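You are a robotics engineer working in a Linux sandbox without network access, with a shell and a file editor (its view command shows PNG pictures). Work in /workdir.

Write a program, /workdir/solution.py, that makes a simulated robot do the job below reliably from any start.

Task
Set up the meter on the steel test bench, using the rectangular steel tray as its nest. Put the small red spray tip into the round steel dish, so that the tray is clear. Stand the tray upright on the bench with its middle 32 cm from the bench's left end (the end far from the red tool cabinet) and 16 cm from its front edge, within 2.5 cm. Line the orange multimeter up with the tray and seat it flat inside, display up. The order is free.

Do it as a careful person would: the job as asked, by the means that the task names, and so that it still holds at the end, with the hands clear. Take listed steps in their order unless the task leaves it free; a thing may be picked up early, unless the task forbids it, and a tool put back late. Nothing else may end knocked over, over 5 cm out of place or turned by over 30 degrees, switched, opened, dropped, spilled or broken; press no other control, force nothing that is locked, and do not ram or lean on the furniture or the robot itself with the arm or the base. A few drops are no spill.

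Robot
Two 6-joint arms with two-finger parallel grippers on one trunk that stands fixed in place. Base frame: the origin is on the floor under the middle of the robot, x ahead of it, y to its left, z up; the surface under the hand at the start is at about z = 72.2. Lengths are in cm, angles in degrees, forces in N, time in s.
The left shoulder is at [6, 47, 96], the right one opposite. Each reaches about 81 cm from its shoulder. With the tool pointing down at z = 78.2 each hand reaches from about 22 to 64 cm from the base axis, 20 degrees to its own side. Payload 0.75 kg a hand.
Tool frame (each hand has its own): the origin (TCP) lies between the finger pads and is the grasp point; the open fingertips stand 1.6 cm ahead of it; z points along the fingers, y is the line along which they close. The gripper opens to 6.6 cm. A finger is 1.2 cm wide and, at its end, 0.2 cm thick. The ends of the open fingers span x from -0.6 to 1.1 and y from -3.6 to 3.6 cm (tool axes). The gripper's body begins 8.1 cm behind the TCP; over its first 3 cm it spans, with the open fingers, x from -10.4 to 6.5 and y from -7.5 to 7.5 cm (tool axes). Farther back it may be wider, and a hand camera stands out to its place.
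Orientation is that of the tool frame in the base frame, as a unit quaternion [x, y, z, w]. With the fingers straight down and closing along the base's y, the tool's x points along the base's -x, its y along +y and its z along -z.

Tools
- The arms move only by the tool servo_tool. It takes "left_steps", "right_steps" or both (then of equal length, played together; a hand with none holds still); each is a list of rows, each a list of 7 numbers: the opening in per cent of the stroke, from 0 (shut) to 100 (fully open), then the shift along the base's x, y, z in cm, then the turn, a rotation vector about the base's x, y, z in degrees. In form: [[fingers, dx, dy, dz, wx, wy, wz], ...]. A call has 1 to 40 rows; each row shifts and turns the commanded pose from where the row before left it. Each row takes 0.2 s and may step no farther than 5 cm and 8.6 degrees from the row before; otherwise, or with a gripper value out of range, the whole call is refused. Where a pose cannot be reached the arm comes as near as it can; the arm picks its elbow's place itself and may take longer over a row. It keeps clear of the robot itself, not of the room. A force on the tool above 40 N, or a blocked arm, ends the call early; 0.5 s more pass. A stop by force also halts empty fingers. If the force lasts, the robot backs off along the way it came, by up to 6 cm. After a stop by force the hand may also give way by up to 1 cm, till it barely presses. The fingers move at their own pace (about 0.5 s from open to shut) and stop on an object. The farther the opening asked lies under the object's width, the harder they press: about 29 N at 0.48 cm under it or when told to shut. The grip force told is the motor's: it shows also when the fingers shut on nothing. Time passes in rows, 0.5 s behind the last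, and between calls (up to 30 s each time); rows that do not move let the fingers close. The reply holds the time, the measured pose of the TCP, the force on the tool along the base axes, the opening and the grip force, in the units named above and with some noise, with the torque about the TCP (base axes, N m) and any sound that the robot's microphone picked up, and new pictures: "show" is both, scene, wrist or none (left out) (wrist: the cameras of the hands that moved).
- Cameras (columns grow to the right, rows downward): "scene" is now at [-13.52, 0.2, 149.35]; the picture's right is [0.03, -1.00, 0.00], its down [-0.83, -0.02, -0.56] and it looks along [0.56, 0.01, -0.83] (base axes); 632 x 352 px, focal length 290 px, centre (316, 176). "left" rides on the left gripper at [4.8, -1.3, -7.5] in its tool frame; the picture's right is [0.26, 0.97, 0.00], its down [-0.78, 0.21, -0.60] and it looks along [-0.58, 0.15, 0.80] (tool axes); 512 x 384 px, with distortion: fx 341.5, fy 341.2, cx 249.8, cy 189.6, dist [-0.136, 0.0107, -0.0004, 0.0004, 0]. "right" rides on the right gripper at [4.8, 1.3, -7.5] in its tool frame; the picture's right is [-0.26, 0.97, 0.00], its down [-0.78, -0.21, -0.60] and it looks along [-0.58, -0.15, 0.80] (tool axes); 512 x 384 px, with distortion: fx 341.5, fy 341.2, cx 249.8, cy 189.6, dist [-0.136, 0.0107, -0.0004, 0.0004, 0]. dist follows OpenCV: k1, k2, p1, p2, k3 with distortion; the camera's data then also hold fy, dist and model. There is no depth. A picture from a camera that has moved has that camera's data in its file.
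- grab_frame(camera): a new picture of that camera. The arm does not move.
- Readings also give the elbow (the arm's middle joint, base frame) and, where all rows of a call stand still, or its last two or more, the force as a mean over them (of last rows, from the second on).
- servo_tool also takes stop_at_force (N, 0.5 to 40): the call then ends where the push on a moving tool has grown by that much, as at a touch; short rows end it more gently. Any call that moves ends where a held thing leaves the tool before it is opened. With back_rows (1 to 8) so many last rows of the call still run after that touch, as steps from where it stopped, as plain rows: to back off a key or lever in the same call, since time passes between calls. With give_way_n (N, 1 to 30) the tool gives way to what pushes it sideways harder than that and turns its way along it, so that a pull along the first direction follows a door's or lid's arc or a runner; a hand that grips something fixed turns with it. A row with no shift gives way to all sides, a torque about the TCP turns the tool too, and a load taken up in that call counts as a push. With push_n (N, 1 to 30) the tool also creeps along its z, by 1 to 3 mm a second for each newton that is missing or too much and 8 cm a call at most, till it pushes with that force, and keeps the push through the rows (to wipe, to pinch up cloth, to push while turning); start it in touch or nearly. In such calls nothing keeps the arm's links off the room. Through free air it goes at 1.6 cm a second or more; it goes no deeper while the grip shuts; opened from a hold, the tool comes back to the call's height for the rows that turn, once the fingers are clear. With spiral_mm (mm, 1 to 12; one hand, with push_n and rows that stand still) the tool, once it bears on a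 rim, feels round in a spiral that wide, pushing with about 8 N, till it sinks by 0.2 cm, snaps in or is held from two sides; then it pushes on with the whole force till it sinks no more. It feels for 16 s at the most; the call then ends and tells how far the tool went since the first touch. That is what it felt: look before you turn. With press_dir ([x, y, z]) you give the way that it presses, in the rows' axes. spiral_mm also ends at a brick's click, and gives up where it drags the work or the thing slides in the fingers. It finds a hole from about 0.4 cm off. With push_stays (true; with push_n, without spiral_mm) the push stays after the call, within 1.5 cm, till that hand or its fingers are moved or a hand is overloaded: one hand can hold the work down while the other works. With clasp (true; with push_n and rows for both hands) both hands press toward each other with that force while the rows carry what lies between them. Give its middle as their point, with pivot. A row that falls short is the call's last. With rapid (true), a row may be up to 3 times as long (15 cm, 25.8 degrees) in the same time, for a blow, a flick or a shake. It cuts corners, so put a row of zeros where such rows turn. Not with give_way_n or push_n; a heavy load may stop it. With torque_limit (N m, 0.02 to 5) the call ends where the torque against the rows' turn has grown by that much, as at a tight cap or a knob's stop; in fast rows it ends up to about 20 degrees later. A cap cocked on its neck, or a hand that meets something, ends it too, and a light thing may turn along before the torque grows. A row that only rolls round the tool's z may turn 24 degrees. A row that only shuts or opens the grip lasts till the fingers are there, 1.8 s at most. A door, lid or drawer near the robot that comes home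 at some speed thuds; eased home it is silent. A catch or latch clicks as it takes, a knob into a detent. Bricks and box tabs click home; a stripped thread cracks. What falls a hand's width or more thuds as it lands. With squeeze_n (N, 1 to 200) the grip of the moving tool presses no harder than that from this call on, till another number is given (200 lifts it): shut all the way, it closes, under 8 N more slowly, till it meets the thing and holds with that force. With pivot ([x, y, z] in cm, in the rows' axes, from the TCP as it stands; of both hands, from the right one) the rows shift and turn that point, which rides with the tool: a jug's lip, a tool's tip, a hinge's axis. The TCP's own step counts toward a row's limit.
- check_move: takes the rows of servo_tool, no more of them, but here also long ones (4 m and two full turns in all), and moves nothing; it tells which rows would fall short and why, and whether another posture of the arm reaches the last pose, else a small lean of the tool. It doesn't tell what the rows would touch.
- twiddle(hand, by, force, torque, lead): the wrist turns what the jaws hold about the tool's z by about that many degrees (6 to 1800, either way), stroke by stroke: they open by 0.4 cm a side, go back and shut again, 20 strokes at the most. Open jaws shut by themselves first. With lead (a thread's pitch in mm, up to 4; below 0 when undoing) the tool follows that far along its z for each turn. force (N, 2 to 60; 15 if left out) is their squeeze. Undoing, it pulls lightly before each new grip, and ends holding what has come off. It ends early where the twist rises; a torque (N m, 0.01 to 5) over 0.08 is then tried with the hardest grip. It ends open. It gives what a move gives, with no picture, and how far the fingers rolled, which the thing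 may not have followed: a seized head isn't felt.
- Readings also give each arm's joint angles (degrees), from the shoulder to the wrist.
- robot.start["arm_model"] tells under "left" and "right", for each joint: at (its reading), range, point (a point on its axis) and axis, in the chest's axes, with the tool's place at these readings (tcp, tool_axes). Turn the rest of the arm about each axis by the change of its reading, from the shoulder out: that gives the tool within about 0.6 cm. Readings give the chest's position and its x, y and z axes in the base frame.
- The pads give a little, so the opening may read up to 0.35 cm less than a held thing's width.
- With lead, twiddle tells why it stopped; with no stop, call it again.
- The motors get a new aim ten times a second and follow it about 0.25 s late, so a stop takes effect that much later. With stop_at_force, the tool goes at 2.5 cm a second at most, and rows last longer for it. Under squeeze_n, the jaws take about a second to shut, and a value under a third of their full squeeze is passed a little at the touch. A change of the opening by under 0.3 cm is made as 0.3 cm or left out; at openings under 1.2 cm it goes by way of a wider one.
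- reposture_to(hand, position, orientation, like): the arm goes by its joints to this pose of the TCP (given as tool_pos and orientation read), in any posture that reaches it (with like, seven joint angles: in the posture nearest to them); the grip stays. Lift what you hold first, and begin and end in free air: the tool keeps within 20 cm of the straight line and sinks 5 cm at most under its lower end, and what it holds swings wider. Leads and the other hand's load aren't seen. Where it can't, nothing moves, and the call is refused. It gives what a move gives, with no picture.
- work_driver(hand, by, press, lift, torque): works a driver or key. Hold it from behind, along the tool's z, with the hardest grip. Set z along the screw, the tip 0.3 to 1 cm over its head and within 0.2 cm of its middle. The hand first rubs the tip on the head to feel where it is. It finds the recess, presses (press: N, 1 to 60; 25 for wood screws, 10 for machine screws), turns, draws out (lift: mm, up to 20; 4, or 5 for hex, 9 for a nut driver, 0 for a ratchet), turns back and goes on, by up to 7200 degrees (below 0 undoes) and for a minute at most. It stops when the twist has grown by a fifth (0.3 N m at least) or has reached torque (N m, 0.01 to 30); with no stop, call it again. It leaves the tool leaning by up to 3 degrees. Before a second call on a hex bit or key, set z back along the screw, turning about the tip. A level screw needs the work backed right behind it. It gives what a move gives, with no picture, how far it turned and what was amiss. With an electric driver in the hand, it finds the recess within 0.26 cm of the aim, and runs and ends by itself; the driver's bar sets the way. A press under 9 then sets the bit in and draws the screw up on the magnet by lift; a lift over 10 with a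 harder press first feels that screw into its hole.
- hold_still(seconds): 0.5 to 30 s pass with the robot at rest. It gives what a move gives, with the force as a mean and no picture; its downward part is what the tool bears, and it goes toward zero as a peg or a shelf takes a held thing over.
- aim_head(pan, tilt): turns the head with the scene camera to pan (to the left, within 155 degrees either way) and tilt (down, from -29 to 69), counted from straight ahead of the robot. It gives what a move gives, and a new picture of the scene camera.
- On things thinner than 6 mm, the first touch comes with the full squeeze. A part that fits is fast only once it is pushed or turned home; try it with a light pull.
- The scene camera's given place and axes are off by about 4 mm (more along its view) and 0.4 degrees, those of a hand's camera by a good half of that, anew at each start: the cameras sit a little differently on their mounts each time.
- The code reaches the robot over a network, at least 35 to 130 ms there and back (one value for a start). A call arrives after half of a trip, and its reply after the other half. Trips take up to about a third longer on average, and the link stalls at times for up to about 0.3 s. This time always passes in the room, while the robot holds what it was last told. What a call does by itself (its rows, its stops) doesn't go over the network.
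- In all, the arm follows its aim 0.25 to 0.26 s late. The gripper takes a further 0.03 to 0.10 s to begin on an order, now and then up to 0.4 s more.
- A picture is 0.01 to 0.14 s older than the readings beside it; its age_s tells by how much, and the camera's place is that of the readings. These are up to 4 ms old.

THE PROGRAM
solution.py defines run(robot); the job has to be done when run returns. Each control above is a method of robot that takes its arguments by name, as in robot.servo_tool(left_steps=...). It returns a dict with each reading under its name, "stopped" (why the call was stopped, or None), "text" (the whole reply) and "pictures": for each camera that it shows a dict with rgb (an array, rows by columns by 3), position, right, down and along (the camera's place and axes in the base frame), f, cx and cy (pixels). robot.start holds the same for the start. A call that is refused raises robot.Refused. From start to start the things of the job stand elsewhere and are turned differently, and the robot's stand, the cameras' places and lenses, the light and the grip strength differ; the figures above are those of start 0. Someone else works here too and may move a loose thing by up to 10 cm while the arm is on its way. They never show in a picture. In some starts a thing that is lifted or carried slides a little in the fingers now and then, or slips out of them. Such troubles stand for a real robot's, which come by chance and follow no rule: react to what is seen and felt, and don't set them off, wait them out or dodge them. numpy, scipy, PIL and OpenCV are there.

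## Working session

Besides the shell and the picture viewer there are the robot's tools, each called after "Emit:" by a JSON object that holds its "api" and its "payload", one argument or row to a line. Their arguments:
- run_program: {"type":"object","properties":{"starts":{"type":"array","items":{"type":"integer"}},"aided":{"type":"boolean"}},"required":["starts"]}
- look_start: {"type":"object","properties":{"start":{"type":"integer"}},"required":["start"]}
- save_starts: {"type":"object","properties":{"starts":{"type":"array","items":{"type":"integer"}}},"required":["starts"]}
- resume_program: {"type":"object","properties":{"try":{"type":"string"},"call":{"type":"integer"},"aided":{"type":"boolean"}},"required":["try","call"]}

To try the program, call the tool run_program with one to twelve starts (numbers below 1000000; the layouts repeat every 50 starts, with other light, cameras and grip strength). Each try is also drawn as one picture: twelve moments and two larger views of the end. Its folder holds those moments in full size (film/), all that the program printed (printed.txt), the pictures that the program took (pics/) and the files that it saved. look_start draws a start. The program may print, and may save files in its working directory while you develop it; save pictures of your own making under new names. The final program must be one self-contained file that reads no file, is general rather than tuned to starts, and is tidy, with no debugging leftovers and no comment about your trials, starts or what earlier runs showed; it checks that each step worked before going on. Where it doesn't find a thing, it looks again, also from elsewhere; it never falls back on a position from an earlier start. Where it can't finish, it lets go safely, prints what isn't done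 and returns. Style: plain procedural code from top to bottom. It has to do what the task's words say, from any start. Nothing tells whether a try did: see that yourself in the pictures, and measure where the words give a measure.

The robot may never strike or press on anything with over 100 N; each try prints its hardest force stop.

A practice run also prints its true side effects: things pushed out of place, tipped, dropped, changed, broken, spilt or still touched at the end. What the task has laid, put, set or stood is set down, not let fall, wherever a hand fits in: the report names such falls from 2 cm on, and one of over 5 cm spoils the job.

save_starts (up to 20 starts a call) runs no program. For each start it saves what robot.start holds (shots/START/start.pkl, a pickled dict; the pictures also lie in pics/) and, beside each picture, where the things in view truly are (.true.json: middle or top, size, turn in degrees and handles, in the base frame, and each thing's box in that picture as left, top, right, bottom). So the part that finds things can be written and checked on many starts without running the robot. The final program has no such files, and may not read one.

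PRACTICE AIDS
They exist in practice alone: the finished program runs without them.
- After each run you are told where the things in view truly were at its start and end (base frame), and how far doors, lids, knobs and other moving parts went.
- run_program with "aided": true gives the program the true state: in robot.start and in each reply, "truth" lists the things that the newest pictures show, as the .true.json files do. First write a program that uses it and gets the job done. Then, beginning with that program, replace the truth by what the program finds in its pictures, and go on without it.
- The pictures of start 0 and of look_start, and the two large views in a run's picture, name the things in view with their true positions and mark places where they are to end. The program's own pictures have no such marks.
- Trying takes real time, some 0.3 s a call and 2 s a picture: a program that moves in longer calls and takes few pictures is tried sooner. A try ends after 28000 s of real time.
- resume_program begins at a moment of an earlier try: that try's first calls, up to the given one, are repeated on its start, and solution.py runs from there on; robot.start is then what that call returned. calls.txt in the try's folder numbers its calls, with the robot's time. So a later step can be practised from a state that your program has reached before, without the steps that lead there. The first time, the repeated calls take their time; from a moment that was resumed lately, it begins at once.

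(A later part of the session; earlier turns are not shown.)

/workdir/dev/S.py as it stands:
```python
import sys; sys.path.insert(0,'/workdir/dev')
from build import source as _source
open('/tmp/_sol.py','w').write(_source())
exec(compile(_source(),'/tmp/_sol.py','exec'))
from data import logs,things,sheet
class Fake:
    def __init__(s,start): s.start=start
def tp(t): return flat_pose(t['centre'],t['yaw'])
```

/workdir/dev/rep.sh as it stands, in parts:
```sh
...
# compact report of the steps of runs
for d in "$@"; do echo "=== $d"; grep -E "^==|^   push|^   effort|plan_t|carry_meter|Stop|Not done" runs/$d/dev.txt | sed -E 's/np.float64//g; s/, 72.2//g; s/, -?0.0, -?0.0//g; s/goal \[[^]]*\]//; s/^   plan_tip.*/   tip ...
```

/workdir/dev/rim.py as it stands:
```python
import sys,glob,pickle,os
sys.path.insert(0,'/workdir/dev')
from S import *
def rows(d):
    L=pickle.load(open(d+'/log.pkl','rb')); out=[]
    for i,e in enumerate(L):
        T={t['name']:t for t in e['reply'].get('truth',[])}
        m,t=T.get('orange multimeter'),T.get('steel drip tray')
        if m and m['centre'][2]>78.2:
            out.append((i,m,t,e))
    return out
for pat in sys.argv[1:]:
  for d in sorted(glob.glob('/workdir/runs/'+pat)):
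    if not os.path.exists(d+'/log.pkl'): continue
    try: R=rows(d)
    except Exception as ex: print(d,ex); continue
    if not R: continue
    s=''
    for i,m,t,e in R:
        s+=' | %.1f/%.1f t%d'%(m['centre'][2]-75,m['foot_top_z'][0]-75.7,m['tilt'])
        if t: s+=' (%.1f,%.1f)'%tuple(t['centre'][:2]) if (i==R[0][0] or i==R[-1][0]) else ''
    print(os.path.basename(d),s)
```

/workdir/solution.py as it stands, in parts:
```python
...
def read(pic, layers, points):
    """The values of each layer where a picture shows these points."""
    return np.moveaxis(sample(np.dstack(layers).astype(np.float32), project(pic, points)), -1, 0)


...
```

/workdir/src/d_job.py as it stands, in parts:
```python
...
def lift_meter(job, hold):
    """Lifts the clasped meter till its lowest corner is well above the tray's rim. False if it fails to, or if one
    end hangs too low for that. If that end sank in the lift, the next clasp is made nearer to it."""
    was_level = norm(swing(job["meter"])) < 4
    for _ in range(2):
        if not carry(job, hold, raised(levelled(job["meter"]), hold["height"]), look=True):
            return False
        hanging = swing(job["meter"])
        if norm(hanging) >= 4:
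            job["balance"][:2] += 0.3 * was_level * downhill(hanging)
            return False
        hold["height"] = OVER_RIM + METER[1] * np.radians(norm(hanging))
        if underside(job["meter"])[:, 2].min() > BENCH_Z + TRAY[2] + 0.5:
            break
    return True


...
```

Emit:
{"api": "run_program", "payload": {
  "starts": [89744,201,318,252,284,289,329,330,334,354,547812,259],
  "aided": true
}}

```text
start 89744: the program ran to its end; ended at 302 s after 101 calls; force stops 0; side effects: none; picture: runs/071_start89744/film.png
truly, at the start (base frame, cm): red spray tip middle [42.0, 21.7, 74.0], turned -90.0 degrees; parts dish top [63.1, 17.2, 73.6], turned -97.0 degrees; steel drip tray middle [42.0, 21.7, 73.9], turned -90.0 degrees; the steel test bench top [47.0, 10.0, 72.2], turned -90.0 degrees; orange multimeter middle [37.7, -12.4, 75.0], turned -5.0 degrees; drip tray top [42.0, 21.7, 72.6], turned -90.0 degrees; steel parts dish middle [63.1, 17.2, 74.3], turned -97.0 degrees; black spray gun middle [55.3, -24.0, 73.8], turned -80.0 degrees; brass hose nipple middle [32.0, -41.2, 73.9], turned -50.0 degrees; brass hose union middle [46.0, -39.7, 73.7], turned -110.0 degrees
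truly, at the end (base frame, cm): red spray tip middle [63.7, 16.9, 75.0], turned -67.0 degrees; parts dish top [63.1, 17.2, 73.6], turned -97.0 degrees; steel drip tray middle [42.6, 4.5, 73.9], turned -89.0 degrees; the steel test bench top [47.0, 10.0, 72.2], turned -90.0 degrees; orange multimeter middle [42.7, 4.7, 75.4], turned -89.0 degrees; brass hose nipple middle [32.0, -41.2, 73.9], turned -50.0 degrees; motor shaft middle [37.8, -64.4, 83.5], turned to 0.0 degrees (shut 0.0, open 360.0); brass hose union middle [46.0, -39.7, 73.7], turned -110.0 degrees
truly, parts that move: motor shaft turns from 0 (shut) to 360 (open) degrees: 0 at the start, 0 to 0 on the way, 0 at the end
FTTTTTTFT Done.

start 201: the program ran to its end; ended at 223 s after 92 calls; force stops 1, the hardest at 40 N; side effects: none; picture: runs/071_start201/film.png
truly, at the start (base frame, cm): red spray tip middle [47.0, 20.5, 74.0], turned -90.0 degrees; parts dish top [67.1, 14.0, 73.6], turned -113.0 degrees; steel drip tray middle [47.0, 20.5, 73.9], turned -90.0 degrees; the steel test bench top [52.0, 10.0, 72.2], turned -90.0 degrees; orange multimeter middle [38.0, -13.0, 75.0], turned 77.0 degrees; drip tray top [47.0, 20.5, 72.6], turned -90.0 degrees; steel parts dish middle [67.1, 14.0, 74.3], turned -113.0 degrees
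truly, at the end (base frame, cm): red spray tip middle [66.1, 15.5, 75.0], turned -56.0 degrees; parts dish top [67.1, 14.0, 73.6], turned -113.0 degrees; steel drip tray middle [47.0, 5.0, 73.9], turned -91.0 degrees; the steel test bench top [52.0, 10.0, 72.2], turned -90.0 degrees; orange multimeter middle [47.3, 4.9, 75.4], turned 92.0 degrees; brass hose nipple middle [37.0, -41.2, 73.9], turned -50.0 degrees; motor shaft middle [42.8, -64.4, 83.5], turned to 0.0 degrees (shut 0.0, open 360.0); brass hose union middle [51.0, -40.9, 73.7], turned -110.0 degrees
truly, parts that move: motor shaft turns from 0 (shut) to 360 (open) degrees: 0 at the start, 0 to 0 on the way, 0 at the end
TTTSFFT Done.

start 318: the program ran to its end; ended at 202 s after 70 calls; force stops 0; side effects: none; picture: runs/071_start318/film.png
truly, at the start (base frame, cm): red spray tip middle [42.0, 20.5, 74.0], turned -90.0 degrees; parts dish top [63.6, 8.9, 73.6], turned -4.0 degrees; steel drip tray middle [42.0, 20.5, 73.9], turned -90.0 degrees; the steel test bench top [47.0, 10.0, 72.2], turned -90.0 degrees; orange multimeter middle [34.4, -15.3, 75.0], turned -89.0 degrees; drip tray top [42.0, 20.5, 72.6], turned -90.0 degrees
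truly, at the end (base frame, cm): red spray tip middle [63.0, 10.2, 75.0], turned -42.0 degrees; parts dish top [63.6, 8.9, 73.6], turned -4.0 degrees; steel drip tray middle [41.6, 4.7, 73.9], turned -91.0 degrees; the steel test bench top [47.0, 10.0, 72.2], turned -90.0 degrees; orange multimeter middle [41.7, 4.9, 75.4], turned -91.0 degrees; brass hose nipple middle [32.0, -41.2, 73.9], turned -50.0 degrees; motor shaft middle [37.8, -64.4, 83.5], turned to 0.0 degrees (shut 0.0, open 360.0); brass hose union middle [46.0, -40.8, 73.7], turned -110.0 degrees
truly, parts that move: motor shaft turns from 0 (shut) to 360 (open) degrees: 0 at the start, 0 to 0 on the way, 0 at the end
FTTTTT Done.

start 252: the program ran to its end; ended at 217 s after 82 calls; force stops 0; side effects: none; picture: runs/071_start252/film.png
truly, at the start (base frame, cm): red spray tip middle [39.8, 22.0, 74.0], turned -90.0 degrees; parts dish top [59.8, 7.0, 73.6], turned -90.0 degrees; steel drip tray middle [39.8, 22.0, 73.9], turned -90.0 degrees; the steel test bench top [37.0, 15.0, 72.2], turned -90.0 degrees; orange multimeter middle [28.1, -8.9, 75.0], turned 38.0 degrees; drip tray top [39.8, 22.0, 72.6], turned -90.0 degrees; steel parts dish middle [59.8, 7.0, 74.3], turned -90.0 degrees; black spray gun middle [53.1, -23.7, 73.8], turned -80.0 degrees; brass hose nipple middle [22.0, -36.2, 73.9], turned -50.0 degrees; black filter housing middle [69.8, -18.3, 76.6], turned -90.0 degrees; brass hose union middle [43.8, -39.4, 73.7], turned -110.0 degrees
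truly, at the end (base frame, cm): red spray tip middle [59.6, 6.8, 75.0], turned -10.0 degrees; parts dish top [59.8, 7.0, 73.6], turned -90.0 degrees; steel drip tray middle [31.7, 10.0, 73.9], turned -89.0 degrees; the steel test bench top [37.0, 15.0, 72.2], turned -90.0 degrees; orange multimeter middle [31.6, 10.2, 75.4], turned 92.0 degrees; motor shaft middle [27.8, -59.4, 83.5], turned to 0.0 degrees (shut 0.0, open 360.0); brass hose nipple middle [22.0, -36.2, 73.9], turned -50.0 degrees; brass hose union middle [43.8, -39.4, 73.7], turned -110.0 degrees; speed dial of the drive middle [67.5, -59.6, 113.9], turned to 0.0 degrees (shut 0.0, open 240.0); black spray gun middle [53.1, -23.7, 73.8], turned -80.0 degrees; run key of the drive middle [67.5, -58.4, 118.9], slid to -0.0 (shut 0.0, open 0.4)
truly, parts that move: motor shaft turns from 0 (shut) to 360 (open) degrees: 0 at the start, 0 to 0 on the way, 0 at the end; speed dial of the drive turns from 0 (shut) to 240 (open) degrees: 0 at the start, 0 to 0 on the way, 0 at the end; run key of the drive slides from 0 (shut) to 4 (open) mm: -0 at the start, -0 to -0 on the way, -0 at the end
TTTTFT Done.

start 284: the program ran to its end; ended at 178 s after 65 calls; force stops 0; side effects: none; picture: runs/071_start284/film.png
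truly, at the start (base frame, cm): red spray tip middle [37.0, 19.4, 74.0], turned -90.0 degrees; parts dish top [58.3, 8.3, 73.6], turned -13.0 degrees; steel drip tray middle [37.0, 19.4, 73.9], turned -90.0 degrees; the steel test bench top [42.0, 10.0, 72.2], turned -90.0 degrees; orange multimeter middle [28.8, -11.8, 75.0], turned 41.0 degrees; drip tray top [37.0, 19.4, 72.6], turned -90.0 degrees; steel parts dish middle [58.3, 8.3, 74.3], turned -13.0 degrees; black spray gun middle [50.3, -26.3, 73.8], turned -80.0 degrees; black filter housing middle [67.0, -21.0, 76.6], turned -90.0 degrees; brass hose nipple middle [27.0, -41.2, 73.9], turned -50.0 degrees; brass hose union middle [41.0, -42.0, 73.7], turned -110.0 degrees
truly, at the end (base frame, cm): red spray tip middle [59.1, 8.6, 75.0], turned -73.0 degrees; parts dish top [58.3, 8.3, 73.6], turned -13.0 degrees; steel drip tray middle [37.1, 4.8, 73.9], turned -91.0 degrees; the steel test bench top [42.0, 10.0, 72.2], turned -90.0 degrees; orange multimeter middle [37.1, 4.8, 75.4], turned 90.0 degrees; brass hose nipple middle [27.0, -41.2, 73.9], turned -50.0 degrees; motor shaft middle [32.8, -64.4, 83.5], turned to 0.0 degrees (shut 0.0, open 360.0); brass hose union middle [41.0, -42.0, 73.7], turned -110.0 degrees; black spray gun middle [50.3, -26.3, 73.8], turned -80.0 degrees
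truly, parts that move: motor shaft turns from 0 (shut) to 360 (open) degrees: 0 at the start, 0 to 0 on the way, 0 at the end
TTTTT Done.

start 289: the program ran to its end; ended at 220 s after 74 calls; force stops 0; side effects: none; picture: runs/071_start289/film.png
truly, at the start (base frame, cm): red spray tip middle [40.8, 17.0, 74.0], turned -90.0 degrees; parts dish top [60.8, 2.0, 73.6], turned -90.0 degrees; steel drip tray middle [40.8, 17.0, 73.9], turned -90.0 degrees; the steel test bench top [42.0, 10.0, 72.2], turned -90.0 degrees; orange multimeter middle [30.9, -13.4, 75.0], turned 173.0 degrees; drip tray top [40.8, 17.0, 72.6], turned -90.0 degrees; steel parts dish middle [60.8, 2.0, 74.3], turned -90.0 degrees; brass hose nipple middle [27.0, -41.2, 73.9], turned -50.0 degrees; drive isolator middle [73.6, -16.1, 120.9], turned to 0.0 degrees (shut 0.0, open 90.0); black spray gun middle [54.1, -28.7, 73.8], turned -80.0 degrees
truly, at the end (base frame, cm): red spray tip middle [59.6, 3.1, 75.0], turned -32.0 degrees; parts dish top [60.8, 2.0, 73.6], turned -90.0 degrees; steel drip tray middle [36.3, 4.9, 73.9], turned -90.0 degrees; the steel test bench top [42.0, 10.0, 72.2], turned -90.0 degrees; orange multimeter middle [36.4, 4.8, 75.4], turned 90.0 degrees; brass hose nipple middle [27.0, -41.2, 73.9], turned -50.0 degrees; motor shaft middle [32.8, -64.4, 83.5], turned to 0.0 degrees (shut 0.0, open 360.0); brass hose union middle [44.8, -44.4, 73.7], turned -110.0 degrees
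truly, parts that move: drive isolator turns from 0 (shut) to 90 (open) degrees: 0 at the start, 0 to 0 on the way, 0 at the end; motor shaft turns from 0 (shut) to 360 (open) degrees: 0 at the start, 0 to 0 on the way, 0 at the end
TTTTTT Done.

start 329: the program ran to its end; ended at 177 s after 65 calls; force stops 0; side effects: none; picture: runs/071_start329/film.png
truly, at the start (base frame, cm): red spray tip middle [42.2, 17.0, 74.0], turned -90.0 degrees; parts dish top [59.0, -1.4, 73.6], turned -167.0 degrees; steel drip tray middle [42.2, 17.0, 73.9], turned -90.0 degrees; the steel test bench top [42.0, 10.0, 72.2], turned -90.0 degrees; orange multimeter middle [35.7, -13.7, 75.0], turned -159.0 degrees; drip tray top [42.2, 17.0, 72.6], turned -90.0 degrees; steel parts dish middle [59.0, -1.4, 74.3], turned -167.0 degrees
truly, at the end (base frame, cm): red spray tip middle [57.5, -2.5, 75.0], turned -113.0 degrees; parts dish top [59.0, -1.4, 73.6], turned -167.0 degrees; steel drip tray middle [37.4, 5.0, 73.9], turned -91.0 degrees; the steel test bench top [42.0, 10.0, 72.2], turned -90.0 degrees; orange multimeter middle [37.2, 5.3, 75.4], turned -92.0 degrees; brass hose nipple middle [27.0, -41.2, 73.9], turned -50.0 degrees; motor shaft middle [32.8, -64.4, 83.5], turned to 0.0 degrees (shut 0.0, open 360.0); brass hose union middle [46.2, -44.4, 73.7], turned -110.0 degrees
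truly, parts that move: motor shaft turns from 0 (shut) to 360 (open) degrees: 0 at the start, 0 to 0 on the way, 0 at the end
TTTTT Done.

start 330: the program ran to its end; ended at 123 s after 50 calls; force stops 0; side effects: none; picture: runs/071_start330/film.png
truly, at the start (base frame, cm): red spray tip middle [37.0, 21.9, 74.0], turned -90.0 degrees; parts dish top [57.3, 18.2, 73.6], turned -162.0 degrees; steel drip tray middle [37.0, 21.9, 73.9], turned -90.0 degrees; the steel test bench top [42.0, 10.0, 72.2], turned -90.0 degrees; orange multimeter middle [30.3, -12.1, 75.0], turned 87.0 degrees; drip tray top [37.0, 21.9, 72.6], turned -90.0 degrees; steel parts dish middle [57.3, 18.2, 74.3], turned -162.0 degrees
truly, at the end (base frame, cm): red spray tip middle [57.7, 17.7, 75.0], turned -66.0 degrees; parts dish top [57.3, 18.2, 73.6], turned -162.0 degrees; steel drip tray middle [37.2, 5.0, 73.9], turned -91.0 degrees; the steel test bench top [42.0, 10.0, 72.2], turned -90.0 degrees; orange multimeter middle [37.1, 5.1, 75.4], turned 89.0 degrees; brass hose nipple middle [27.0, -41.2, 73.9], turned -50.0 degrees; motor shaft middle [32.8, -64.4, 83.5], turned to 0.0 degrees (shut 0.0, open 360.0); brass hose union middle [41.0, -39.5, 73.7], turned -110.0 degrees; black spray gun middle [50.3, -23.8, 73.8], turned -80.0 degrees
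truly, parts that move: motor shaft turns from 0 (shut) to 360 (open) degrees: 0 at the start, 0 to 0 on the way, 0 at the end
TTT Done.

start 334: the program ran to its end; ended at 235 s after 81 calls; force stops 0; side effects: none; picture: runs/071_start334/film.png
truly, at the start (base frame, cm): red spray tip middle [37.0, 19.4, 74.0], turned -90.0 degrees; parts dish top [58.3, 8.3, 73.6], turned -13.0 degrees; steel drip tray middle [37.0, 19.4, 73.9], turned -90.0 degrees; the steel test bench top [42.0, 10.0, 72.2], turned -90.0 degrees; orange multimeter middle [28.8, -11.8, 75.0], turned 41.0 degrees; drip tray top [37.0, 19.4, 72.6], turned -90.0 degrees; steel parts dish middle [58.3, 8.3, 74.3], turned -13.0 degrees; black spray gun middle [50.3, -26.3, 73.8], turned -80.0 degrees; black filter housing middle [67.0, -21.0, 76.6], turned -90.0 degrees
truly, at the end (base frame, cm): red spray tip middle [58.9, 8.4, 75.0], turned -42.0 degrees; parts dish top [58.3, 8.3, 73.6], turned -13.0 degrees; steel drip tray middle [37.0, 4.6, 73.9], turned -91.0 degrees; the steel test bench top [42.0, 10.0, 72.2], turned -90.0 degrees; orange multimeter middle [37.0, 4.5, 75.4], turned 90.0 degrees; brass hose nipple middle [27.0, -41.2, 73.9], turned -50.0 degrees; motor shaft middle [32.8, -64.4, 83.5], turned to 0.0 degrees (shut 0.0, open 360.0); brass hose union middle [41.0, -42.0, 73.7], turned -110.0 degrees; black spray gun middle [50.3, -26.3, 73.8], turned -80.0 degrees
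truly, parts that move: motor shaft turns from 0 (shut) to 360 (open) degrees: 0 at the start, 0 to 0 on the way, 0 at the end
TTTTTTT Done.

start 354: the program ran to its end; ended at 203 s after 73 calls; force stops 0; side effects: none; picture: runs/071_start354/film.png
truly, at the start (base frame, cm): red spray tip middle [42.2, 17.0, 74.0], turned -90.0 degrees; parts dish top [57.3, -6.0, 73.6], turned -80.0 degrees; steel drip tray middle [42.2, 17.0, 73.9], turned -90.0 degrees; the steel test bench top [42.0, 10.0, 72.2], turned -90.0 degrees; orange multimeter middle [31.6, -19.6, 75.0], turned 150.0 degrees; drip tray top [42.2, 17.0, 72.6], turned -90.0 degrees; steel parts dish middle [57.3, -6.0, 74.3], turned -80.0 degrees; brass hose nipple middle [27.0, -41.2, 73.9], turned -50.0 degrees
truly, at the end (base frame, cm): red spray tip middle [58.2, -5.9, 75.0], turned -96.0 degrees; parts dish top [57.3, -6.0, 73.6], turned -80.0 degrees; steel drip tray middle [37.1, 4.9, 73.9], turned -90.0 degrees; the steel test bench top [42.0, 10.0, 72.2], turned -90.0 degrees; orange multimeter middle [37.1, 5.0, 75.4], turned 90.0 degrees; brass hose nipple middle [27.0, -41.2, 73.9], turned -50.0 degrees; motor shaft middle [32.8, -64.4, 83.5], turned to 0.0 degrees (shut 0.0, open 360.0); brass hose union middle [46.2, -44.4, 73.7], turned -110.0 degrees
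truly, parts that move: motor shaft turns from 0 (shut) to 360 (open) degrees: 0 at the start, 0 to 0 on the way, 0 at the end; drive isolator turns from 0 (shut) to 90 (open) degrees: 0 at the start, 0 to 0 on the way, 0 at the end
TTTTTT Done.

start 547812: the program ran to its end; ended at 201 s after 72 calls; force stops 0; side effects: none; picture: runs/071_start547812/film.png
truly, at the start (base frame, cm): red spray tip middle [37.0, 13.0, 74.0], turned -90.0 degrees; parts dish top [58.1, 1.1, 73.6], turned 2.0 degrees; steel drip tray middle [37.0, 13.0, 73.9], turned -90.0 degrees; the steel test bench top [42.0, 10.0, 72.2], turned -90.0 degrees; orange multimeter middle [31.3, -26.7, 75.0], turned -158.0 degrees; drip tray top [37.0, 13.0, 72.6], turned -90.0 degrees; steel parts dish middle [58.1, 1.1, 74.3], turned 2.0 degrees
truly, at the end (base frame, cm): red spray tip middle [57.3, 2.7, 75.0], turned -19.0 degrees; parts dish top [58.1, 1.1, 73.6], turned 2.0 degrees; steel drip tray middle [36.9, 4.9, 73.9], turned -90.0 degrees; the steel test bench top [42.0, 10.0, 72.2], turned -90.0 degrees; orange multimeter middle [36.8, 4.9, 75.4], turned -91.0 degrees; brass hose nipple middle [27.0, -41.2, 73.9], turned -50.0 degrees; motor shaft middle [32.8, -64.4, 83.5], turned to 0.0 degrees (shut 0.0, open 360.0); brass hose union middle [41.0, -48.3, 73.7], turned -110.0 degrees; black spray gun middle [50.3, -32.6, 73.8], turned -80.0 degrees
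truly, parts that move: motor shaft turns from 0 (shut) to 360 (open) degrees: 0 at the start, 0 to 0 on the way, 0 at the end
TTTTTT Done.

start 259: the program ran to its end; ended at 253 s after 91 calls; force stops 0; side effects: none; picture: runs/071_start259/film.png
truly, at the start (base frame, cm): red spray tip middle [42.0, 20.7, 74.0], turned -90.0 degrees; parts dish top [62.6, 14.0, 73.6], turned 160.0 degrees; steel drip tray middle [42.0, 20.7, 73.9], turned -90.0 degrees; the steel test bench top [47.0, 10.0, 72.2], turned -90.0 degrees; orange multimeter middle [33.7, -18.1, 75.0], turned -53.0 degrees; drip tray top [42.0, 20.7, 72.6], turned -90.0 degrees; steel parts dish middle [62.6, 14.0, 74.3], turned 160.0 degrees
truly, at the end (base frame, cm): red spray tip middle [63.2, 14.1, 75.0], turned -56.0 degrees; parts dish top [62.6, 14.0, 73.6], turned 160.0 degrees; steel drip tray middle [42.2, 5.2, 73.9], turned -90.0 degrees; the steel test bench top [47.0, 10.0, 72.2], turned -90.0 degrees; orange multimeter middle [42.2, 5.3, 75.4], turned -90.0 degrees; brass hose nipple middle [32.0, -41.2, 73.9], turned -50.0 degrees; motor shaft middle [37.8, -64.4, 83.5], turned to 0.0 degrees (shut 0.0, open 360.0); brass hose union middle [46.0, -40.6, 73.7], turned -110.0 degrees
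truly, parts that move: motor shaft turns from 0 (shut) to 360 (open) degrees: 0 at the start, 0 to 0 on the way, 0 at the end
TTTTTFT Done.
```

```bash
cd /workdir && cp dev/final_v1.py solution.py; python3 dev/rim.py '071_*' | cut -c1-260; for d in runs/071_*; do echo $d $(cat $d/printed.txt) $(grep -o "F[0-9]*" $d/dev.txt | tr -d F | sort -n | tail -3 | tr '\n' ' '); done
```

```text
071_start201  | 4.3/0.0 t8 (47.0,5.0) | 4.4/-0.4 t9 | 4.2/0.0 t8 | 4.4/0.3 t7 | 4.4/0.9 t1 | 4.4/0.7 t3 | 4.4/0.7 t2 | 4.3/0.3 t5 | 4.5/0.3 t7 (47.0,5.0)
071_start252  | 3.7/-2.6 t19 (31.5,9.9) | 4.1/-0.4 t11 | 4.5/0.3 t7 | 4.4/0.4 t4 | 4.4/0.4 t4 | 4.5/0.4 t5 | 4.5/0.4 t5 | 4.4/0.4 t4 (31.5,9.9)
071_start259  | 4.1/-1.7 t16 (42.2,5.2) | 4.0/-0.4 t11 | 4.5/0.1 t10 | 4.5/0.6 t3 | 4.4/0.4 t4 | 4.5/0.2 t6 | 4.4/0.4 t4 (42.2,5.2)
071_start284  | 4.2/-0.3 t10 (37.1,4.8) | 4.3/0.2 t7 | 4.5/0.7 t2 | 4.6/0.7 t3 | 4.7/0.4 t6 | 4.6/0.6 t4 (37.1,4.8)
071_start289  | 4.0/-0.1 t7 (36.3,4.9) | 4.3/0.5 t5 | 4.4/0.8 t2 | 4.4/0.4 t5 | 4.3/0.4 t4 | 4.3/0.4 t3 | 4.4/0.4 t5 (36.3,4.9)
071_start318  | 4.1/-0.3 t12 (41.6,4.7) | 4.5/0.2 t8 | 4.5/0.5 t4 | 4.5/0.5 t5 | 4.5/0.6 t4 | 4.5/0.3 t6 | 4.5/0.5 t6 (41.6,4.7)
071_start329  | 4.4/-0.1 t11 (37.2,5.0) | 4.5/0.6 t3 | 4.4/0.5 t3 | 4.4/0.4 t4 | 4.5/0.3 t5 | 4.4/0.1 t6 (37.2,5.0)
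071_start330  | 4.0/-0.1 t7 (37.1,5.0) | 4.5/0.5 t6 | 4.5/0.6 t2 | 4.4/0.5 t4 | 4.5/0.4 t5 | 4.5/0.6 t3 | 4.4/0.3 t4 (37.1,5.0)
071_start334  | 4.0/-0.1 t7 (37.0,4.6) | 4.3/0.0 t9 | 4.4/0.7 t2 | 4.5/0.5 t6 | 4.6/0.7 t5 | 4.5/0.5 t6 (37.0,4.6)
071_start354  | 3.9/0.0 t4 (37.1,4.9) | 4.4/0.5 t3 | 4.5/0.5 t6 | 4.4/0.3 t6 | 4.2/0.4 t3 | 4.3/0.3 t6 (37.1,4.9)
071_start547812  | 4.4/0.7 t2 (36.9,4.9) | 4.4/0.6 t2 | 4.5/0.9 t0 | 4.5/0.7 t2 | 4.6/1.0 t1 (36.9,4.9)
071_start89744  | 4.0/-1.4 t12 (42.6,4.5) | 4.3/0.0 t8 | 4.6/0.4 t6 | 4.6/0.8 t2 | 4.6/0.7 t3 | 4.7/0.9 t2 | 4.6/0.7 t2 (42.6,4.5)
runs/071_start201 TTTSFFT Done. 31 32 32
runs/071_start252 TTTTFT Done. 30 30 32
runs/071_start259 TTTTTFT Done. 28 28 31
runs/071_start284 TTTTT Done. 26 27 31
runs/071_start289 TTTTTT Done. 29 29 31
runs/071_start318 FTTTTT Done. 29 31 33
runs/071_start329 TTTTT Done. 29 30 30
runs/071_start330 TTT Done. 28 29 29
runs/071_start334 TTTTTTT Done. 28 28 29
runs/071_start354 TTTTTT Done. 28 30 31
runs/071_start547812 TTTTTT Done. 27 29 29
runs/071_start89744 FTTTTTTFT Done. 29 31 33
```

```bash
cd /workdir && for s in 201 252 259 89744; do echo "=== $s"; awk '/carry_meter/{p=1} p' runs/071_start$s/dev.txt | grep -E "carry|hold|Stop|^== done|line_up|lower_in|#" | sed -E 's/tip\([^)]*\) //; s/np.float64//g' | cut -c1-200 | head -$([ $s = 201 ] && echo 75 || echo 22); done
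```

```text
=== 201
   carry_meter [1.37] {'lost': False, 'height': 4.4, 'left': (-80.08646056578824), 'right': (84.91353943421176)}
   #37 l [ 0.03 -0.35  0.14] [  5.  64. -27.] F20 r [ 0.01  0.02 -0.13] [-7. 29.  9.] F7
   #38 l [-0.19  0.07 -0.43] [ 84.  25. -15.] F6 r [-0.14 -0.2  -0.25] [ 84.  44. -44.] F7
   #39 l [ 0.05 -0.05 -0.21] [ 92.  25. -23.] F17 r [-0.08 -0.14 -0.11] [ 92.  43. -53.] F12
   #40 l [-0.03 -0.16  0.08] [ 94.  24. -25.] F18 r [-0.18 -0.18 -0.15] [ 95.  41. -56.] F11
   #41 l [-0.22 -0.16  0.07] [ 92.  24. -22.] F17 r [-0.04 -0.2  -0.08] [ 95.  42. -55.] F14
   #42 r [-0.09  0.26  0.05] [ 95.  41. -55.] F17
   hold [   0.55    0.22    3.06 -180.48    0.      0.  ] width 10.14 [ 38.27 -10.26  72.2   90.81   0.     0.  ] tray(47.0 4.7 73.9 -90 0) meter(38.4 -10.2 75.0 91 0)
Stopped: stopped in row 6 (left hand): the force on the tool passed its limit at 40 N (the readings are from after the stop); the commanded pose is now the measured one
   carry [-0.12  0.33 -3.63  4.14  0.    0.  ] width 10.31 tray(47.0 4.7 73.9 -90 0) meter(38.2 -9.8 75.0 95 0)
   #46 l [0.11 0.14 0.25] [ 87.  25. -18.] F21 r [ 0.09 -0.04  0.51] [ 94.  42. -53.] F13
   #47 l [0.04 0.1  0.44] [ 79.  27. -10.] F19 r [0.27 0.2  0.8 ] [ 82.  44. -42.] F16
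== done False
   #48 l [ 0.26 -0.16  0.58] [ 0. 88.  6.] F9 r [0.16 0.06 0.76] [-3. 91. 18.] F9
   carry_meter [1.15] {'lost': False, 'height': 4.4, 'left': (-85.10335900941482), 'right': (84.89664099058518)}
   #52 l [-0.15  0.07  0.09] [  5.  65. -28.] F15 r [ 0.03 -0.01 -0.07] [-7. 29.  8.] F7
   #53 l [ 0.12 -0.1  -0.27] [ 82.  30. -17.] F5 r [-0.06 -0.01  0.02] [ 83.  43. -42.] F7
   #54 l [ 0.01 -0.08 -0.18] [ 89.  29. -24.] F17 r [0.01 0.13 0.03] [ 91.  42. -51.] F14
   #55 l [-0.04 -0.04 -0.03] [ 90.  28. -24.] F18 r [ 0.07 -0.07  0.05] [ 94.  41. -54.] F14
   #56 l [-0.11 -0.04 -0.02] [ 89.  28. -23.] F19 r [ 0.01 -0.03  0.  ] [ 94.  41. -54.] F14
   #57 r [-0.07  0.37  0.11] [ 95.  41. -53.] F19
   hold [   0.41    0.03    3.06 -181.03    0.      0.  ] width 10.11 [38.25 -9.72 72.2  95.06  0.    0.  ] tray(47.0 5.0 73.9 -91 0) meter(38.3 -9.8 75.0 95 0)
   #60 l [-0.21  0.07 -0.61] [ 80.  29. -14.] F18 r [0.04 0.03 0.25] [ 87.  40. -45.] F19
   carry [ 0.11 -0.08  0.17 -1.61  0.    0.  ] width 10.06 tray(47.0 5.0 73.9 -91 0) meter(38.4 -9.8 79.3 93 8)
   hold [   0.43   -0.13    3.24 -180.68    0.      0.  ] width 10.06 [38.27 -9.25 76.61 93.11  7.17  1.38] tray(47.0 5.0 73.9 -91 0) meter(38.4 -9.8 79.3 93 8)
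   #61 l [-0.24  0.01 -0.41] [ 78.  29. -12.] F32 r [-0.09  0.07  0.05] [ 87.  40. -44.] F19
   carry [ 0.19 -0.06  0.18 -0.95  0.    0.  ] width 10.12 tray(47.0 5.0 73.9 -91 0) meter(38.5 -9.9 79.4 92 9)
   hold [   0.46   -0.04    3.52 -180.48    0.      0.  ] width 10.12 [38.23 -9.39 76.67 91.96  7.53  5.15] tray(47.0 5.0 73.9 -91 0) meter(38.5 -9.9 79.4 92 9)
   #62 l [-0.15 -0.01 -0.1 ] [ 83.  29. -17.] F11 r [-0.07  0.05 -0.42] [ 91.  41. -49.] F22
   carry [ 0.12 -0.01  0.26 -0.22  0.    0.  ] width 10.13 tray(47.0 5.0 73.9 -91 0) meter(38.4 -9.8 77.3 95 6)
   #63 l [-0.03 -0.11 -0.01] [ 85.  28. -18.] F22 r [-0.06 -0.08 -0.22] [ 92.  41. -51.] F25
   carry [0.05 0.1  0.11 0.38 0.   0.  ] width 10.17 tray(47.0 5.0 73.9 -91 0) meter(38.3 -9.7 76.3 95 7)
   #64 l [ 0.11 -0.05  0.47] [ 87.  28. -21.] F28 r [ 0.01 -0.1  -0.16] [ 93.  41. -52.] F20
   carry [-0.09  0.09 -0.15  0.78  0.    0.  ] width 10.15 tray(47.0 5.0 73.9 -91 0) meter(38.2 -9.8 75.0 95 0)
   #65 l [0.06 0.14 0.13] [ 89.  29. -23.] F22 r [ 0.06 -0.14  0.11] [ 93.  42. -52.] F17
   #66 l [-0.04  0.16 -0.02] [ 81.  31. -15.] F20 r [-0.13 -0.1   0.08] [ 81.  44. -40.] F16
== done False
   #67 l [-0.07 -0.12  0.04] [ 1. 88.  5.] F9 r [-0.06  0.11 -0.02] [-3. 92. 17.] F9
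   carry_meter [1.14] {'lost': False, 'height': 4.4, 'left': (-85.12249124391018), 'right': (84.87750875608982)}
   #69 l [-0.25 -0.15 -0.03] [  5.  64. -28.] F15 r [-0.05  0.09 -0.06] [-7. 29.  8.] F9
   #70 l [-0.04 -0.08 -0.35] [ 81.  30. -17.] F7 r [-0.05  0.19 -0.08] [ 82.  43. -42.] F6
   #71 l [-0.02 -0.09 -0.11] [ 88.  29. -23.] F18 r [-0.15  0.17 -0.06] [ 91.  42. -51.] F14
   #72 l [ 0.    0.07 -0.06] [ 89.  29. -24.] F19 r [-0.1   0.13 -0.02] [ 93.  42. -53.] F14
   #73 l [-0.1   0.   -0.03] [ 89.  28. -23.] F20 r [-0.06  0.11  0.06] [ 94.  41. -53.] F12
   #74 r [-0.27  0.41  0.21] [ 94.  40. -53.] F19
   hold [   0.77   -0.01    3.02 -179.24    0.      0.  ] width 10.15 [38.23 -9.65 72.2  95.49  0.    0.  ] tray(47.0 5.0 73.9 -91 0) meter(38.2 -9.8 75.0 96 0)
   #77 l [-0.25  0.14 -0.58] [ 79.  29. -13.] F17 r [0.   0.12 0.12] [ 87.  41. -44.] F19
   carry [ 0.13 -0.15  0.23 -1.49  0.    0.  ] width 10.09 tray(47.0 5.0 73.9 -91 0) meter(38.3 -9.9 79.2 94 8)
   hold [   0.91   -0.11    3.34 -179.19    0.      0.  ] width 10.09 [38.2  -9.3  76.54 93.96  7.31  0.33] tray(47.0 5.0 73.9 -91 0) meter(38.3 -9.9 79.2 94 8)
   #78 l [-0.1   0.06 -0.41] [ 78.  29. -11.] F29 r [-0.07  0.1  -0.03] [ 86.  41. -43.] F19
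   carry [ 0.09 -0.09  0.22 -0.12  0.    0.  ] width 10.11 tray(47.0 5.0 73.9 -91 0) meter(38.4 -10.0 79.4 94 7)
   hold [   0.89   -0.14    3.46 -178.88    0.      0.  ] width 10.11 [38.31 -9.42 76.74 93.52  6.35  0.28] tray(47.0 5.0 73.9 -91 0) meter(38.4 -10.0 79.4 94 7)
   #79 l [-0.12 -0.04  0.31] [ 78.  33. -15.] F20 r [-0.14 -0.08 -0.39] [ 82.  39. -35.] F25
   carry [0.14 0.07 0.04 0.49 0.   0.  ] width 10.10 tray(47.0 5.0 73.9 -91 0) meter(40.6 -6.4 79.4 93 1)
   #80 l [ 0.03 -0.05  0.14] [ 78.  37. -19.] F21 r [-0.1  -0.08 -0.27] [ 78.  38. -28.] F27
   carry [0.04 0.07 0.06 1.18 0.   0.  ] width 10.09 tray(47.0 5.0 73.9 -91 0) meter(42.6 -2.8 79.4 93 3)
   #81 l [ 0.1  -0.04  0.28] [ 77.  40. -22.] F21 r [-0.06 -0.09 -0.34] [ 72.  37. -18.] F23
   carry [0.01 0.08 0.03 1.02 0.   0.  ] width 10.09 tray(47.0 5.0 73.9 -91 0) meter(44.7 0.9 79.4 92 2)
   #82 l [ 0.2  -0.04  0.04] [ 74.  44. -23.] F16 r [ 0.07 -0.1  -0.06] [65. 38. -8.] F31
   carry [-0.13  0.09  0.01  0.99  0.    0.  ] width 10.04 tray(47.0 5.0 73.9 -91 0) meter(46.7 4.5 79.3 91 5)
   hold [   0.86   -0.02    3.49 -179.15    0.      0.  ] width 10.04 [46.57  5.   76.61 91.15  4.91  0.78] tray(47.0 5.0 73.9 -91 0) meter(46.7 4.5 79.3 91 5)
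   hold [   0.86   -0.02    3.5  -179.26    0.      0.  ] width 10.04 [46.55  4.99 76.6  91.17  4.92  0.78] tray(47.0 5.0 73.9 -91 0) meter(46.7 4.5 79.3 91 5)
   line_up -0.44 0.39 [-0.39 -0.44  4.38  2.03  0.    0.  ]
   #83 l [-0.18 -0.06 -0.22] [ 75.  44. -23.] F19 r [ 0.22 -0.03  0.03] [64. 38. -6.] F32
   carry [-0.01  0.03  0.09 -2.2   0.    0.  ] width 10.07 tray(47.0 5.0 73.9 -91 0) meter(47.1 5.0 79.5 87 7)
   hold [   0.87   -0.03    3.48 -179.1     0.      0.  ] width 10.07 [46.93  5.57 76.74 86.78  6.76  0.87] tray(47.0 5.0 73.9 -91 0) meter(47.1 5.0 79.5 87 7)
   hold [   0.88   -0.03    3.48 -179.03    0.      0.  ] width 10.04 [46.92  5.58 76.76 86.77  6.77  0.92] tray(47.0 5.0 73.9 -91 0) meter(47.1 5.0 79.5 87 7)
   line_up 0.03 0.02 [-0.02  0.03  4.53 -2.22  0.    0.  ]
   #84 l [-0.54 -0.11 -0.52] [ 78.  43. -27.] F23 r [ 0.03 -0.06  0.11] [67. 37. -9.] F31
   carry [ 0.26  0.07  0.2  -3.38  0.    0.  ] width 10.09 tray(47.0 5.0 73.9 -91 0) meter(47.5 5.1 77.2 86 9)
   hold [   0.85   -0.17    3.44 -179.96    0.      0.  ] width 10.09 [47.24  5.85 74.57 86.54  8.71  0.81] tray(47.0 5.0 73.9 -91 0) meter(47.5 5.1 77.2 86 9)
   lower_in tilt [ 0.   -8.65] [2.37 3.11] [False False]
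   #85 l [ 0.15  0.31 -0.13] [ 79.  43. -28.] F29 r [-0.48  0.34 -0.23] [ 69.  37. -11.] F10
   carry [ 0.16 -0.33  0.18  3.64  0.    0.  ] width 10.09 tray(47.0 5.0 73.9 -91 0) meter(47.4 4.5 76.2 93 5)
   #86 l [0.2  0.   0.48] [ 79.  43. -29.] F16 r [-0.34 -0.03 -0.41] [ 70.  36. -13.] F25
=== 252
   carry_meter [0.16] {'lost': False, 'height': 4.4, 'left': (-90.2582860696665), 'right': (94.7417139303335)}
   #43 l [-0.17 -0.19 -0.05] [  5.  61. -33.] F16 r [-0.01  0.07  0.01] [ 12.  48. -28.] F7
   #44 l [-0.29 -0.08 -0.11] [ 89.  32. -31.] F5 r [-0.09 -0.19 -0.09] [ 91.  47. -44.] F7
   #45 l [-0.26 -0.18 -0.02] [ 98.  31. -40.] F13 r [-0.09 -0.16  0.14] [100.  46. -55.] F12
   #46 l [-0.3  -0.24  0.03] [ 99.  31. -41.] F15 r [ 0.06 -0.1  -0.16] [103.  46. -57.] F12
   #47 l [-0.31 -0.16  0.05] [ 99.  30. -40.] F16 r [ 0.01 -0.16 -0.13] [103.  46. -57.] F13
   #48 r [-0.05  0.05  0.01] [104.  45. -57.] F13
   hold [   0.12    0.28    3.09 -181.64    0.      0.  ] width 9.72 [31.55 -9.11 72.2  93.42  0.   -0.  ] tray(31.5 9.9 73.9 -90 0) meter(31.6 -8.7 75.0 94 0)
   #51 l [-0.29  0.06 -0.58] [ 90.  31. -30.] F14 r [0.1  0.11 0.44] [ 96.  45. -45.] F23
   carry [ 0.08 -0.13  0.08 -2.56  0.    0.  ] width 9.82 tray(31.5 9.9 73.9 -90 0) meter(31.8 -8.6 78.7 91 19)
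   hold [   0.16   -0.33    3.64 -180.84    0.      0.  ] width 9.82 [ 32.34  -8.11  76.27  90.06   9.94 -14.01] tray(31.5 9.9 73.9 -90 0) meter(31.8 -8.6 78.7 91 19)
   #52 l [-0.46  0.06 -0.39] [ 93.  30. -33.] F32 r [-0.01  0.08  0.  ] [ 98.  46. -49.] F14
   carry [ 0.21 -0.1   0.19 -2.89  0.    0.  ] width 9.80 tray(31.5 9.9 73.9 -90 0) meter(31.9 -9.2 77.1 92 14)
   #53 l [-0.3  -0.02 -0.14] [ 95.  30. -35.] F23 r [0.1  0.01 0.11] [100.  46. -52.] F17
   carry [ 0.07 -0.01  0.01 -2.42  0.    0.  ] width 9.79 tray(31.5 9.9 73.9 -90 0) meter(31.7 -9.2 76.0 92 9)
   #54 l [ 0.   -0.19  0.53] [ 97.  31. -38.] F25 r [-0.06 -0.16 -0.2 ] [102.  46. -55.] F21
   carry [ 0.01  0.2  -0.17  0.37  0.    0.  ] width 9.81 tray(31.5 9.9 73.9 -90 0) meter(31.5 -9.1 75.1 93 1)
   #55 l [-0.11  0.11  0.14] [ 97.  32. -38.] F19 r [-0.04 -0.09  0.17] [101.  47. -55.] F15
   #56 l [-0.   -0.08  0.17] [ 87.  34. -29.] F18 r [ 0.05 -0.23  0.17] [ 90.  49. -43.] F15
== done False
   #57 l [-0.09  0.01  0.1 ] [ 0. 90.  0.] F9 r [ 0.19 -0.13  0.19] [ 7. 92. 20.] F5
   carry_meter [0.16] {'lost': False, 'height': 4.4, 'left': (-90.01336226276084), 'right': (94.98663773723916)}
=== 259
   carry_meter [0.67] {'lost': False, 'height': 4.4, 'left': (-89.96424826731118), 'right': (85.03575173268882)}
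   #53 l [ 0.08 -0.09  0.13] [  2.  63. -25.] F17 r [-0.   -0.16 -0.06] [ 11.  55. -66.] F6
   #54 l [0.13 0.13 0.1 ] [ 81.  30. -18.] F4 r [ 0.05 -0.23 -0.03] [ 94.  45. -54.] F4
   #55 l [ 0.    0.18 -0.1 ] [ 89.  28. -25.] F15 r [-0.11 -0.06  0.05] [104.  44. -65.] F11
   #56 l [-0.08  0.03 -0.04] [ 90.  28. -26.] F15 r [-0.12 -0.06 -0.11] [107.  45. -68.] F10
   #57 l [-0.11  0.   -0.11] [ 89.  28. -25.] F15 r [-0.2  -0.03 -0.06] [108.  44. -68.] F11
   #58 r [-0.13  0.11  0.03] [109.  43. -68.] F11
   hold [ 0.42  0.1   3.23 -0.55  0.    0.  ] width 9.53 [ 33.38 -11.06  72.2  -88.28   0.     0.  ] tray(42.2 5.2 73.9 -90 0) meter(33.6 -10.8 75.1 -90 1)
   #61 l [-0.02  0.25 -0.82] [ 78.  28. -12.] F15 r [0.18 0.22 0.3 ] [100.  41. -56.] F19
   carry [-0.06 -0.27  0.26 -1.41  0.    0.  ] width 9.56 tray(42.2 5.2 73.9 -90 0) meter(33.4 -10.8 79.1 -92 16)
   hold [ 0.43 -0.32  3.82  0.54  0.    0.  ] width 9.56 [ 32.81 -10.24  76.39 -90.79  12.56   9.37] tray(42.2 5.2 73.9 -90 0) meter(33.4 -10.8 79.1 -92 16)
   #62 l [-0.44  0.05 -0.08] [ 81.  27. -16.] F28 r [-0.21  0.07 -0.07] [103.  43. -61.] F22
   carry [ 0.35 -0.07  0.07 -1.18  0.    0.  ] width 9.54 tray(42.2 5.2 73.9 -90 0) meter(33.8 -11.2 77.1 -91 12)
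   #63 l [-0.24 -0.26  0.16] [ 83.  27. -18.] F16 r [ 0.08 -0.21 -0.15] [105.  43. -63.] F25
   carry [ 0.09  0.25 -0.01 -1.7   0.    0.  ] width 9.58 tray(42.2 5.2 73.9 -90 0) meter(33.6 -10.9 76.2 -91 7)
   #64 l [ 0.01 -0.16  0.49] [ 85.  27. -20.] F21 r [-0.04 -0.16 -0.17] [106.  44. -65.] F16
   carry [ 0.01  0.19 -0.16  0.62  0.    0.  ] width 9.60 tray(42.2 5.2 73.9 -90 0) meter(33.6 -11.0 75.0 -88 1)
   #65 l [0.24 0.12 0.23] [ 87.  27. -21.] F19 r [-0.04 -0.    0.15] [105.  44. -65.] F14
   #66 l [ 0.11 -0.03  0.02] [ 78.  29. -13.] F18 r [ 0.18 -0.02  0.14] [ 92.  45. -52.] F15
== done False
   #67 l [0.16 0.13 0.17] [-2. 88.  8.] F7 r [0.07 0.1  0.17] [ 1. 93. 13.] F8
   carry_meter [0.7] {'lost': False, 'height': 4.4, 'left': (-90.08387707348453), 'right': (84.91612292651547)}
=== 89744
   carry_meter [0.45] {'lost': False, 'height': 4.4, 'left': (-88.78790940687527), 'right': (86.21209059312473)}
   #63 l [ 0.21 -0.37 -0.16] [  4.  62. -28.] F18 r [ 0.01 -0.05 -0.27] [  9.  54. -60.] F11
   #64 l [-0.15  0.2  -0.05] [ 86.  29. -22.] F6 r [-0.01 -0.27 -0.03] [ 92.  43. -48.] F5
   #65 l [-0.01 -0.06 -0.01] [ 94.  29. -31.] F13 r [ 0.05 -0.2  -0.17] [103.  42. -59.] F13
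   #66 l [-0.01 -0.06  0.08] [ 95.  28. -32.] F17 r [-0.15 -0.17 -0.08] [106.  42. -62.] F10
   #67 l [-0.05 -0.08  0.1 ] [ 95.  28. -31.] F18 r [-0.12 -0.14 -0.11] [107.  42. -62.] F11
   #68 r [-0.03  0.07  0.07] [108.  41. -62.] F14
   hold [ 0.4   0.29  3.05 -0.66  0.    0.  ] width 9.76 [ 32.86 -10.37  72.2  -87.45   0.     0.  ] tray(42.6 4.5 73.9 -89 0) meter(33.1 -10.3 75.0 -88 0)
   #71 l [-0.16  0.02 -0.35] [ 85.  28. -21.] F15 r [0.25 0.05 0.19] [ 98.  40. -51.] F18
   carry [-0.03 -0.05  0.07 -2.57  0.    0.  ] width 9.77 tray(42.6 4.5 73.9 -89 0) meter(32.9 -10.3 79.0 -92 12)
   hold [0.41 0.16 3.46 0.48 0.   0.  ] width 9.77 [ 32.29  -9.9   76.34 -91.16   7.22   9.99] tray(42.6 4.5 73.9 -89 0) meter(32.9 -10.3 79.0 -92 12)
   #72 l [-0.45 -0.04  0.  ] [ 88.  27. -23.] F33 r [-0.25 -0.02 -0.3 ] [101.  40. -55.] F23
   carry [ 0.37  0.05  0.15 -1.1   0.    0.  ] width 9.77 tray(42.6 4.5 73.9 -89 0) meter(33.3 -10.4 77.2 -89 11)
   #73 l [-0.28 -0.12  0.09] [ 91.  28. -27.] F13 r [-0.09 -0.07 -0.15] [103.  41. -58.] F19
   carry [ 0.21  0.1   0.03 -0.99  0.    0.  ] width 9.80 tray(42.6 4.5 73.9 -89 0) meter(33.1 -10.3 76.2 -89 8)
   #74 l [-0.11 -0.18  0.41] [ 93.  28. -30.] F9 r [ 0.18 -0.2  -0.04] [106.  41. -60.] F21
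   carry [-0.04  0.2  -0.18 -1.67  0.    0.  ] width 9.78 tray(42.6 4.5 73.9 -89 0) meter(33.0 -10.2 75.0 -89 0)
   #75 l [ 0.05 -0.04  0.16] [ 94.  29. -31.] F20 r [ 0.17 -0.07  0.31] [105.  42. -60.] F16
   #76 l [0.   0.03 0.14] [ 85.  30. -22.] F18 r [ 0.26 -0.02  0.38] [ 92.  42. -47.] F13
== done False
   #77 l [ 0.   -0.03 -0.13] [-0. 89.  5.] F5 r [ 0.19 -0.04  0.22] [-1. 92. 20.] F8
   carry_meter [0.53] {'lost': False, 'height': 4.4, 'left': (-88.87688554187385), 'right': (86.12311445812615)}
```

```bash
cd /workdir && python3 - <<'EOF'
p='/workdir/src/d_job.py'; s=open(p).read()
old='''    """Lifts the clasped meter till its lowest corner is well above the tray's rim. False if it fails to, or if one
    end hangs too low for that. If that end sank in the lift, the next clasp is made nearer to it."""'''
new='''    """Lifts the clasped meter above the tray's rim, and once more if its lowest corner is not clear of it.
    False if it fails to, or if one end hangs low enough to catch the rim. If that end sank in the lift,
    the next clasp is made nearer to it."""'''
assert old in s; open(p,'w').write(s.replace(old,new))
EOF
python3 dev/build.py final && cp solution.py dev/final_v2.py && awk 'length>120' solution.py; grep -nE "open\(|truth|DEV|imwrite|pickle" solution.py; diff dev/final_v1.py solution.py; ls runs | sed 's/.*start//' | sort -un | awk '$1>1000' | tr '\n' ' '
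```

```text
1511 lines
771c771
< SLIDE, LOW, HALFWAY, OVER_RIM = 0.6, 1.2, 2.1, 4.3  # heights at which things are carried
---
> SLIDE, LOW, HALFWAY, OVER_RIM = 0.6, 1.2, 2.1, 4.4  # heights at which things are carried
1340c1340
<     """Takes the clasped meter to a pose in short moves, keeping up the squeeze till it is about to land.
---
>     """Takes the clasped meter to a pose in short moves, rising at once, with the squeeze kept up till it is to land.
1347c1347,1349
<     for k, pose in enumerate(np.linspace(start, end, count + 1)[1:]):
---
>     path = np.linspace(start, end, count + 1)[1:]
>     path[:, 2] = np.maximum(path[:, 2], end[2])
>     for k, pose in enumerate(path):
1390,1391c1392,1394
<     """Lifts the clasped meter above the tray's rim. False if it fails to, or if one end hangs low enough to
<     catch the rim. If that end sank in the lift, the next clasp is made nearer to it."""
---
>     """Lifts the clasped meter above the tray's rim, and once more if its lowest corner is not clear of it.
>     False if it fails to, or if one end hangs low enough to catch the rim. If that end sank in the lift,
>     the next clasp is made nearer to it."""
1393,1398c1396,1406
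<     if not carry(job, hold, raised(job["meter"], OVER_RIM), look=True):
<         return False
<     if norm(swing(job["meter"])) < 4:
<         return True
<     job["balance"][:2] += 0.3 * was_level * downhill(swing(job["meter"]))
<     return False
---
>     for _ in range(2):
>         if not carry(job, hold, raised(levelled(job["meter"]), hold["height"]), look=True):
>             return False
>         hanging = swing(job["meter"])
>         if norm(hanging) >= 4:
>             job["balance"][:2] += 0.3 * was_level * downhill(hanging)
>             return False
>         hold["height"] = OVER_RIM + METER[1] * np.radians(norm(hanging))
>         if underside(job["meter"])[:, 2].min() > BENCH_Z + TRAY[2] + 0.5:
>             break
>     return True
1404c1412
<         if not (carry(job, hold, raised(aligned(job["meter"], job["tray"]), OVER_RIM), look=True)
---
>         if not (carry(job, hold, raised(aligned(job["meter"], job["tray"]), hold["height"]), look=True)
1432c1440
<     away = [raised(job["meter"], OVER_RIM), raised(pose, OVER_RIM)] if on_tray(job) else []
---
>     away = [raised(job["meter"], hold["height"]), raised(pose, hold["height"])] if on_tray(job) else []
1457c1465
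<     hold = {"lost": False, **{hand: towards[hand][0] for hand in HANDS}}
---
>     hold = {"lost": False, "height": OVER_RIM, **{hand: towards[hand][0] for hand in HANDS}}
12002 23109 34213 45318 56420 67524 70041 78632 81305 89744 92216 103427 214538 325649 436701 547812 658923 769034 870145 981256 
```

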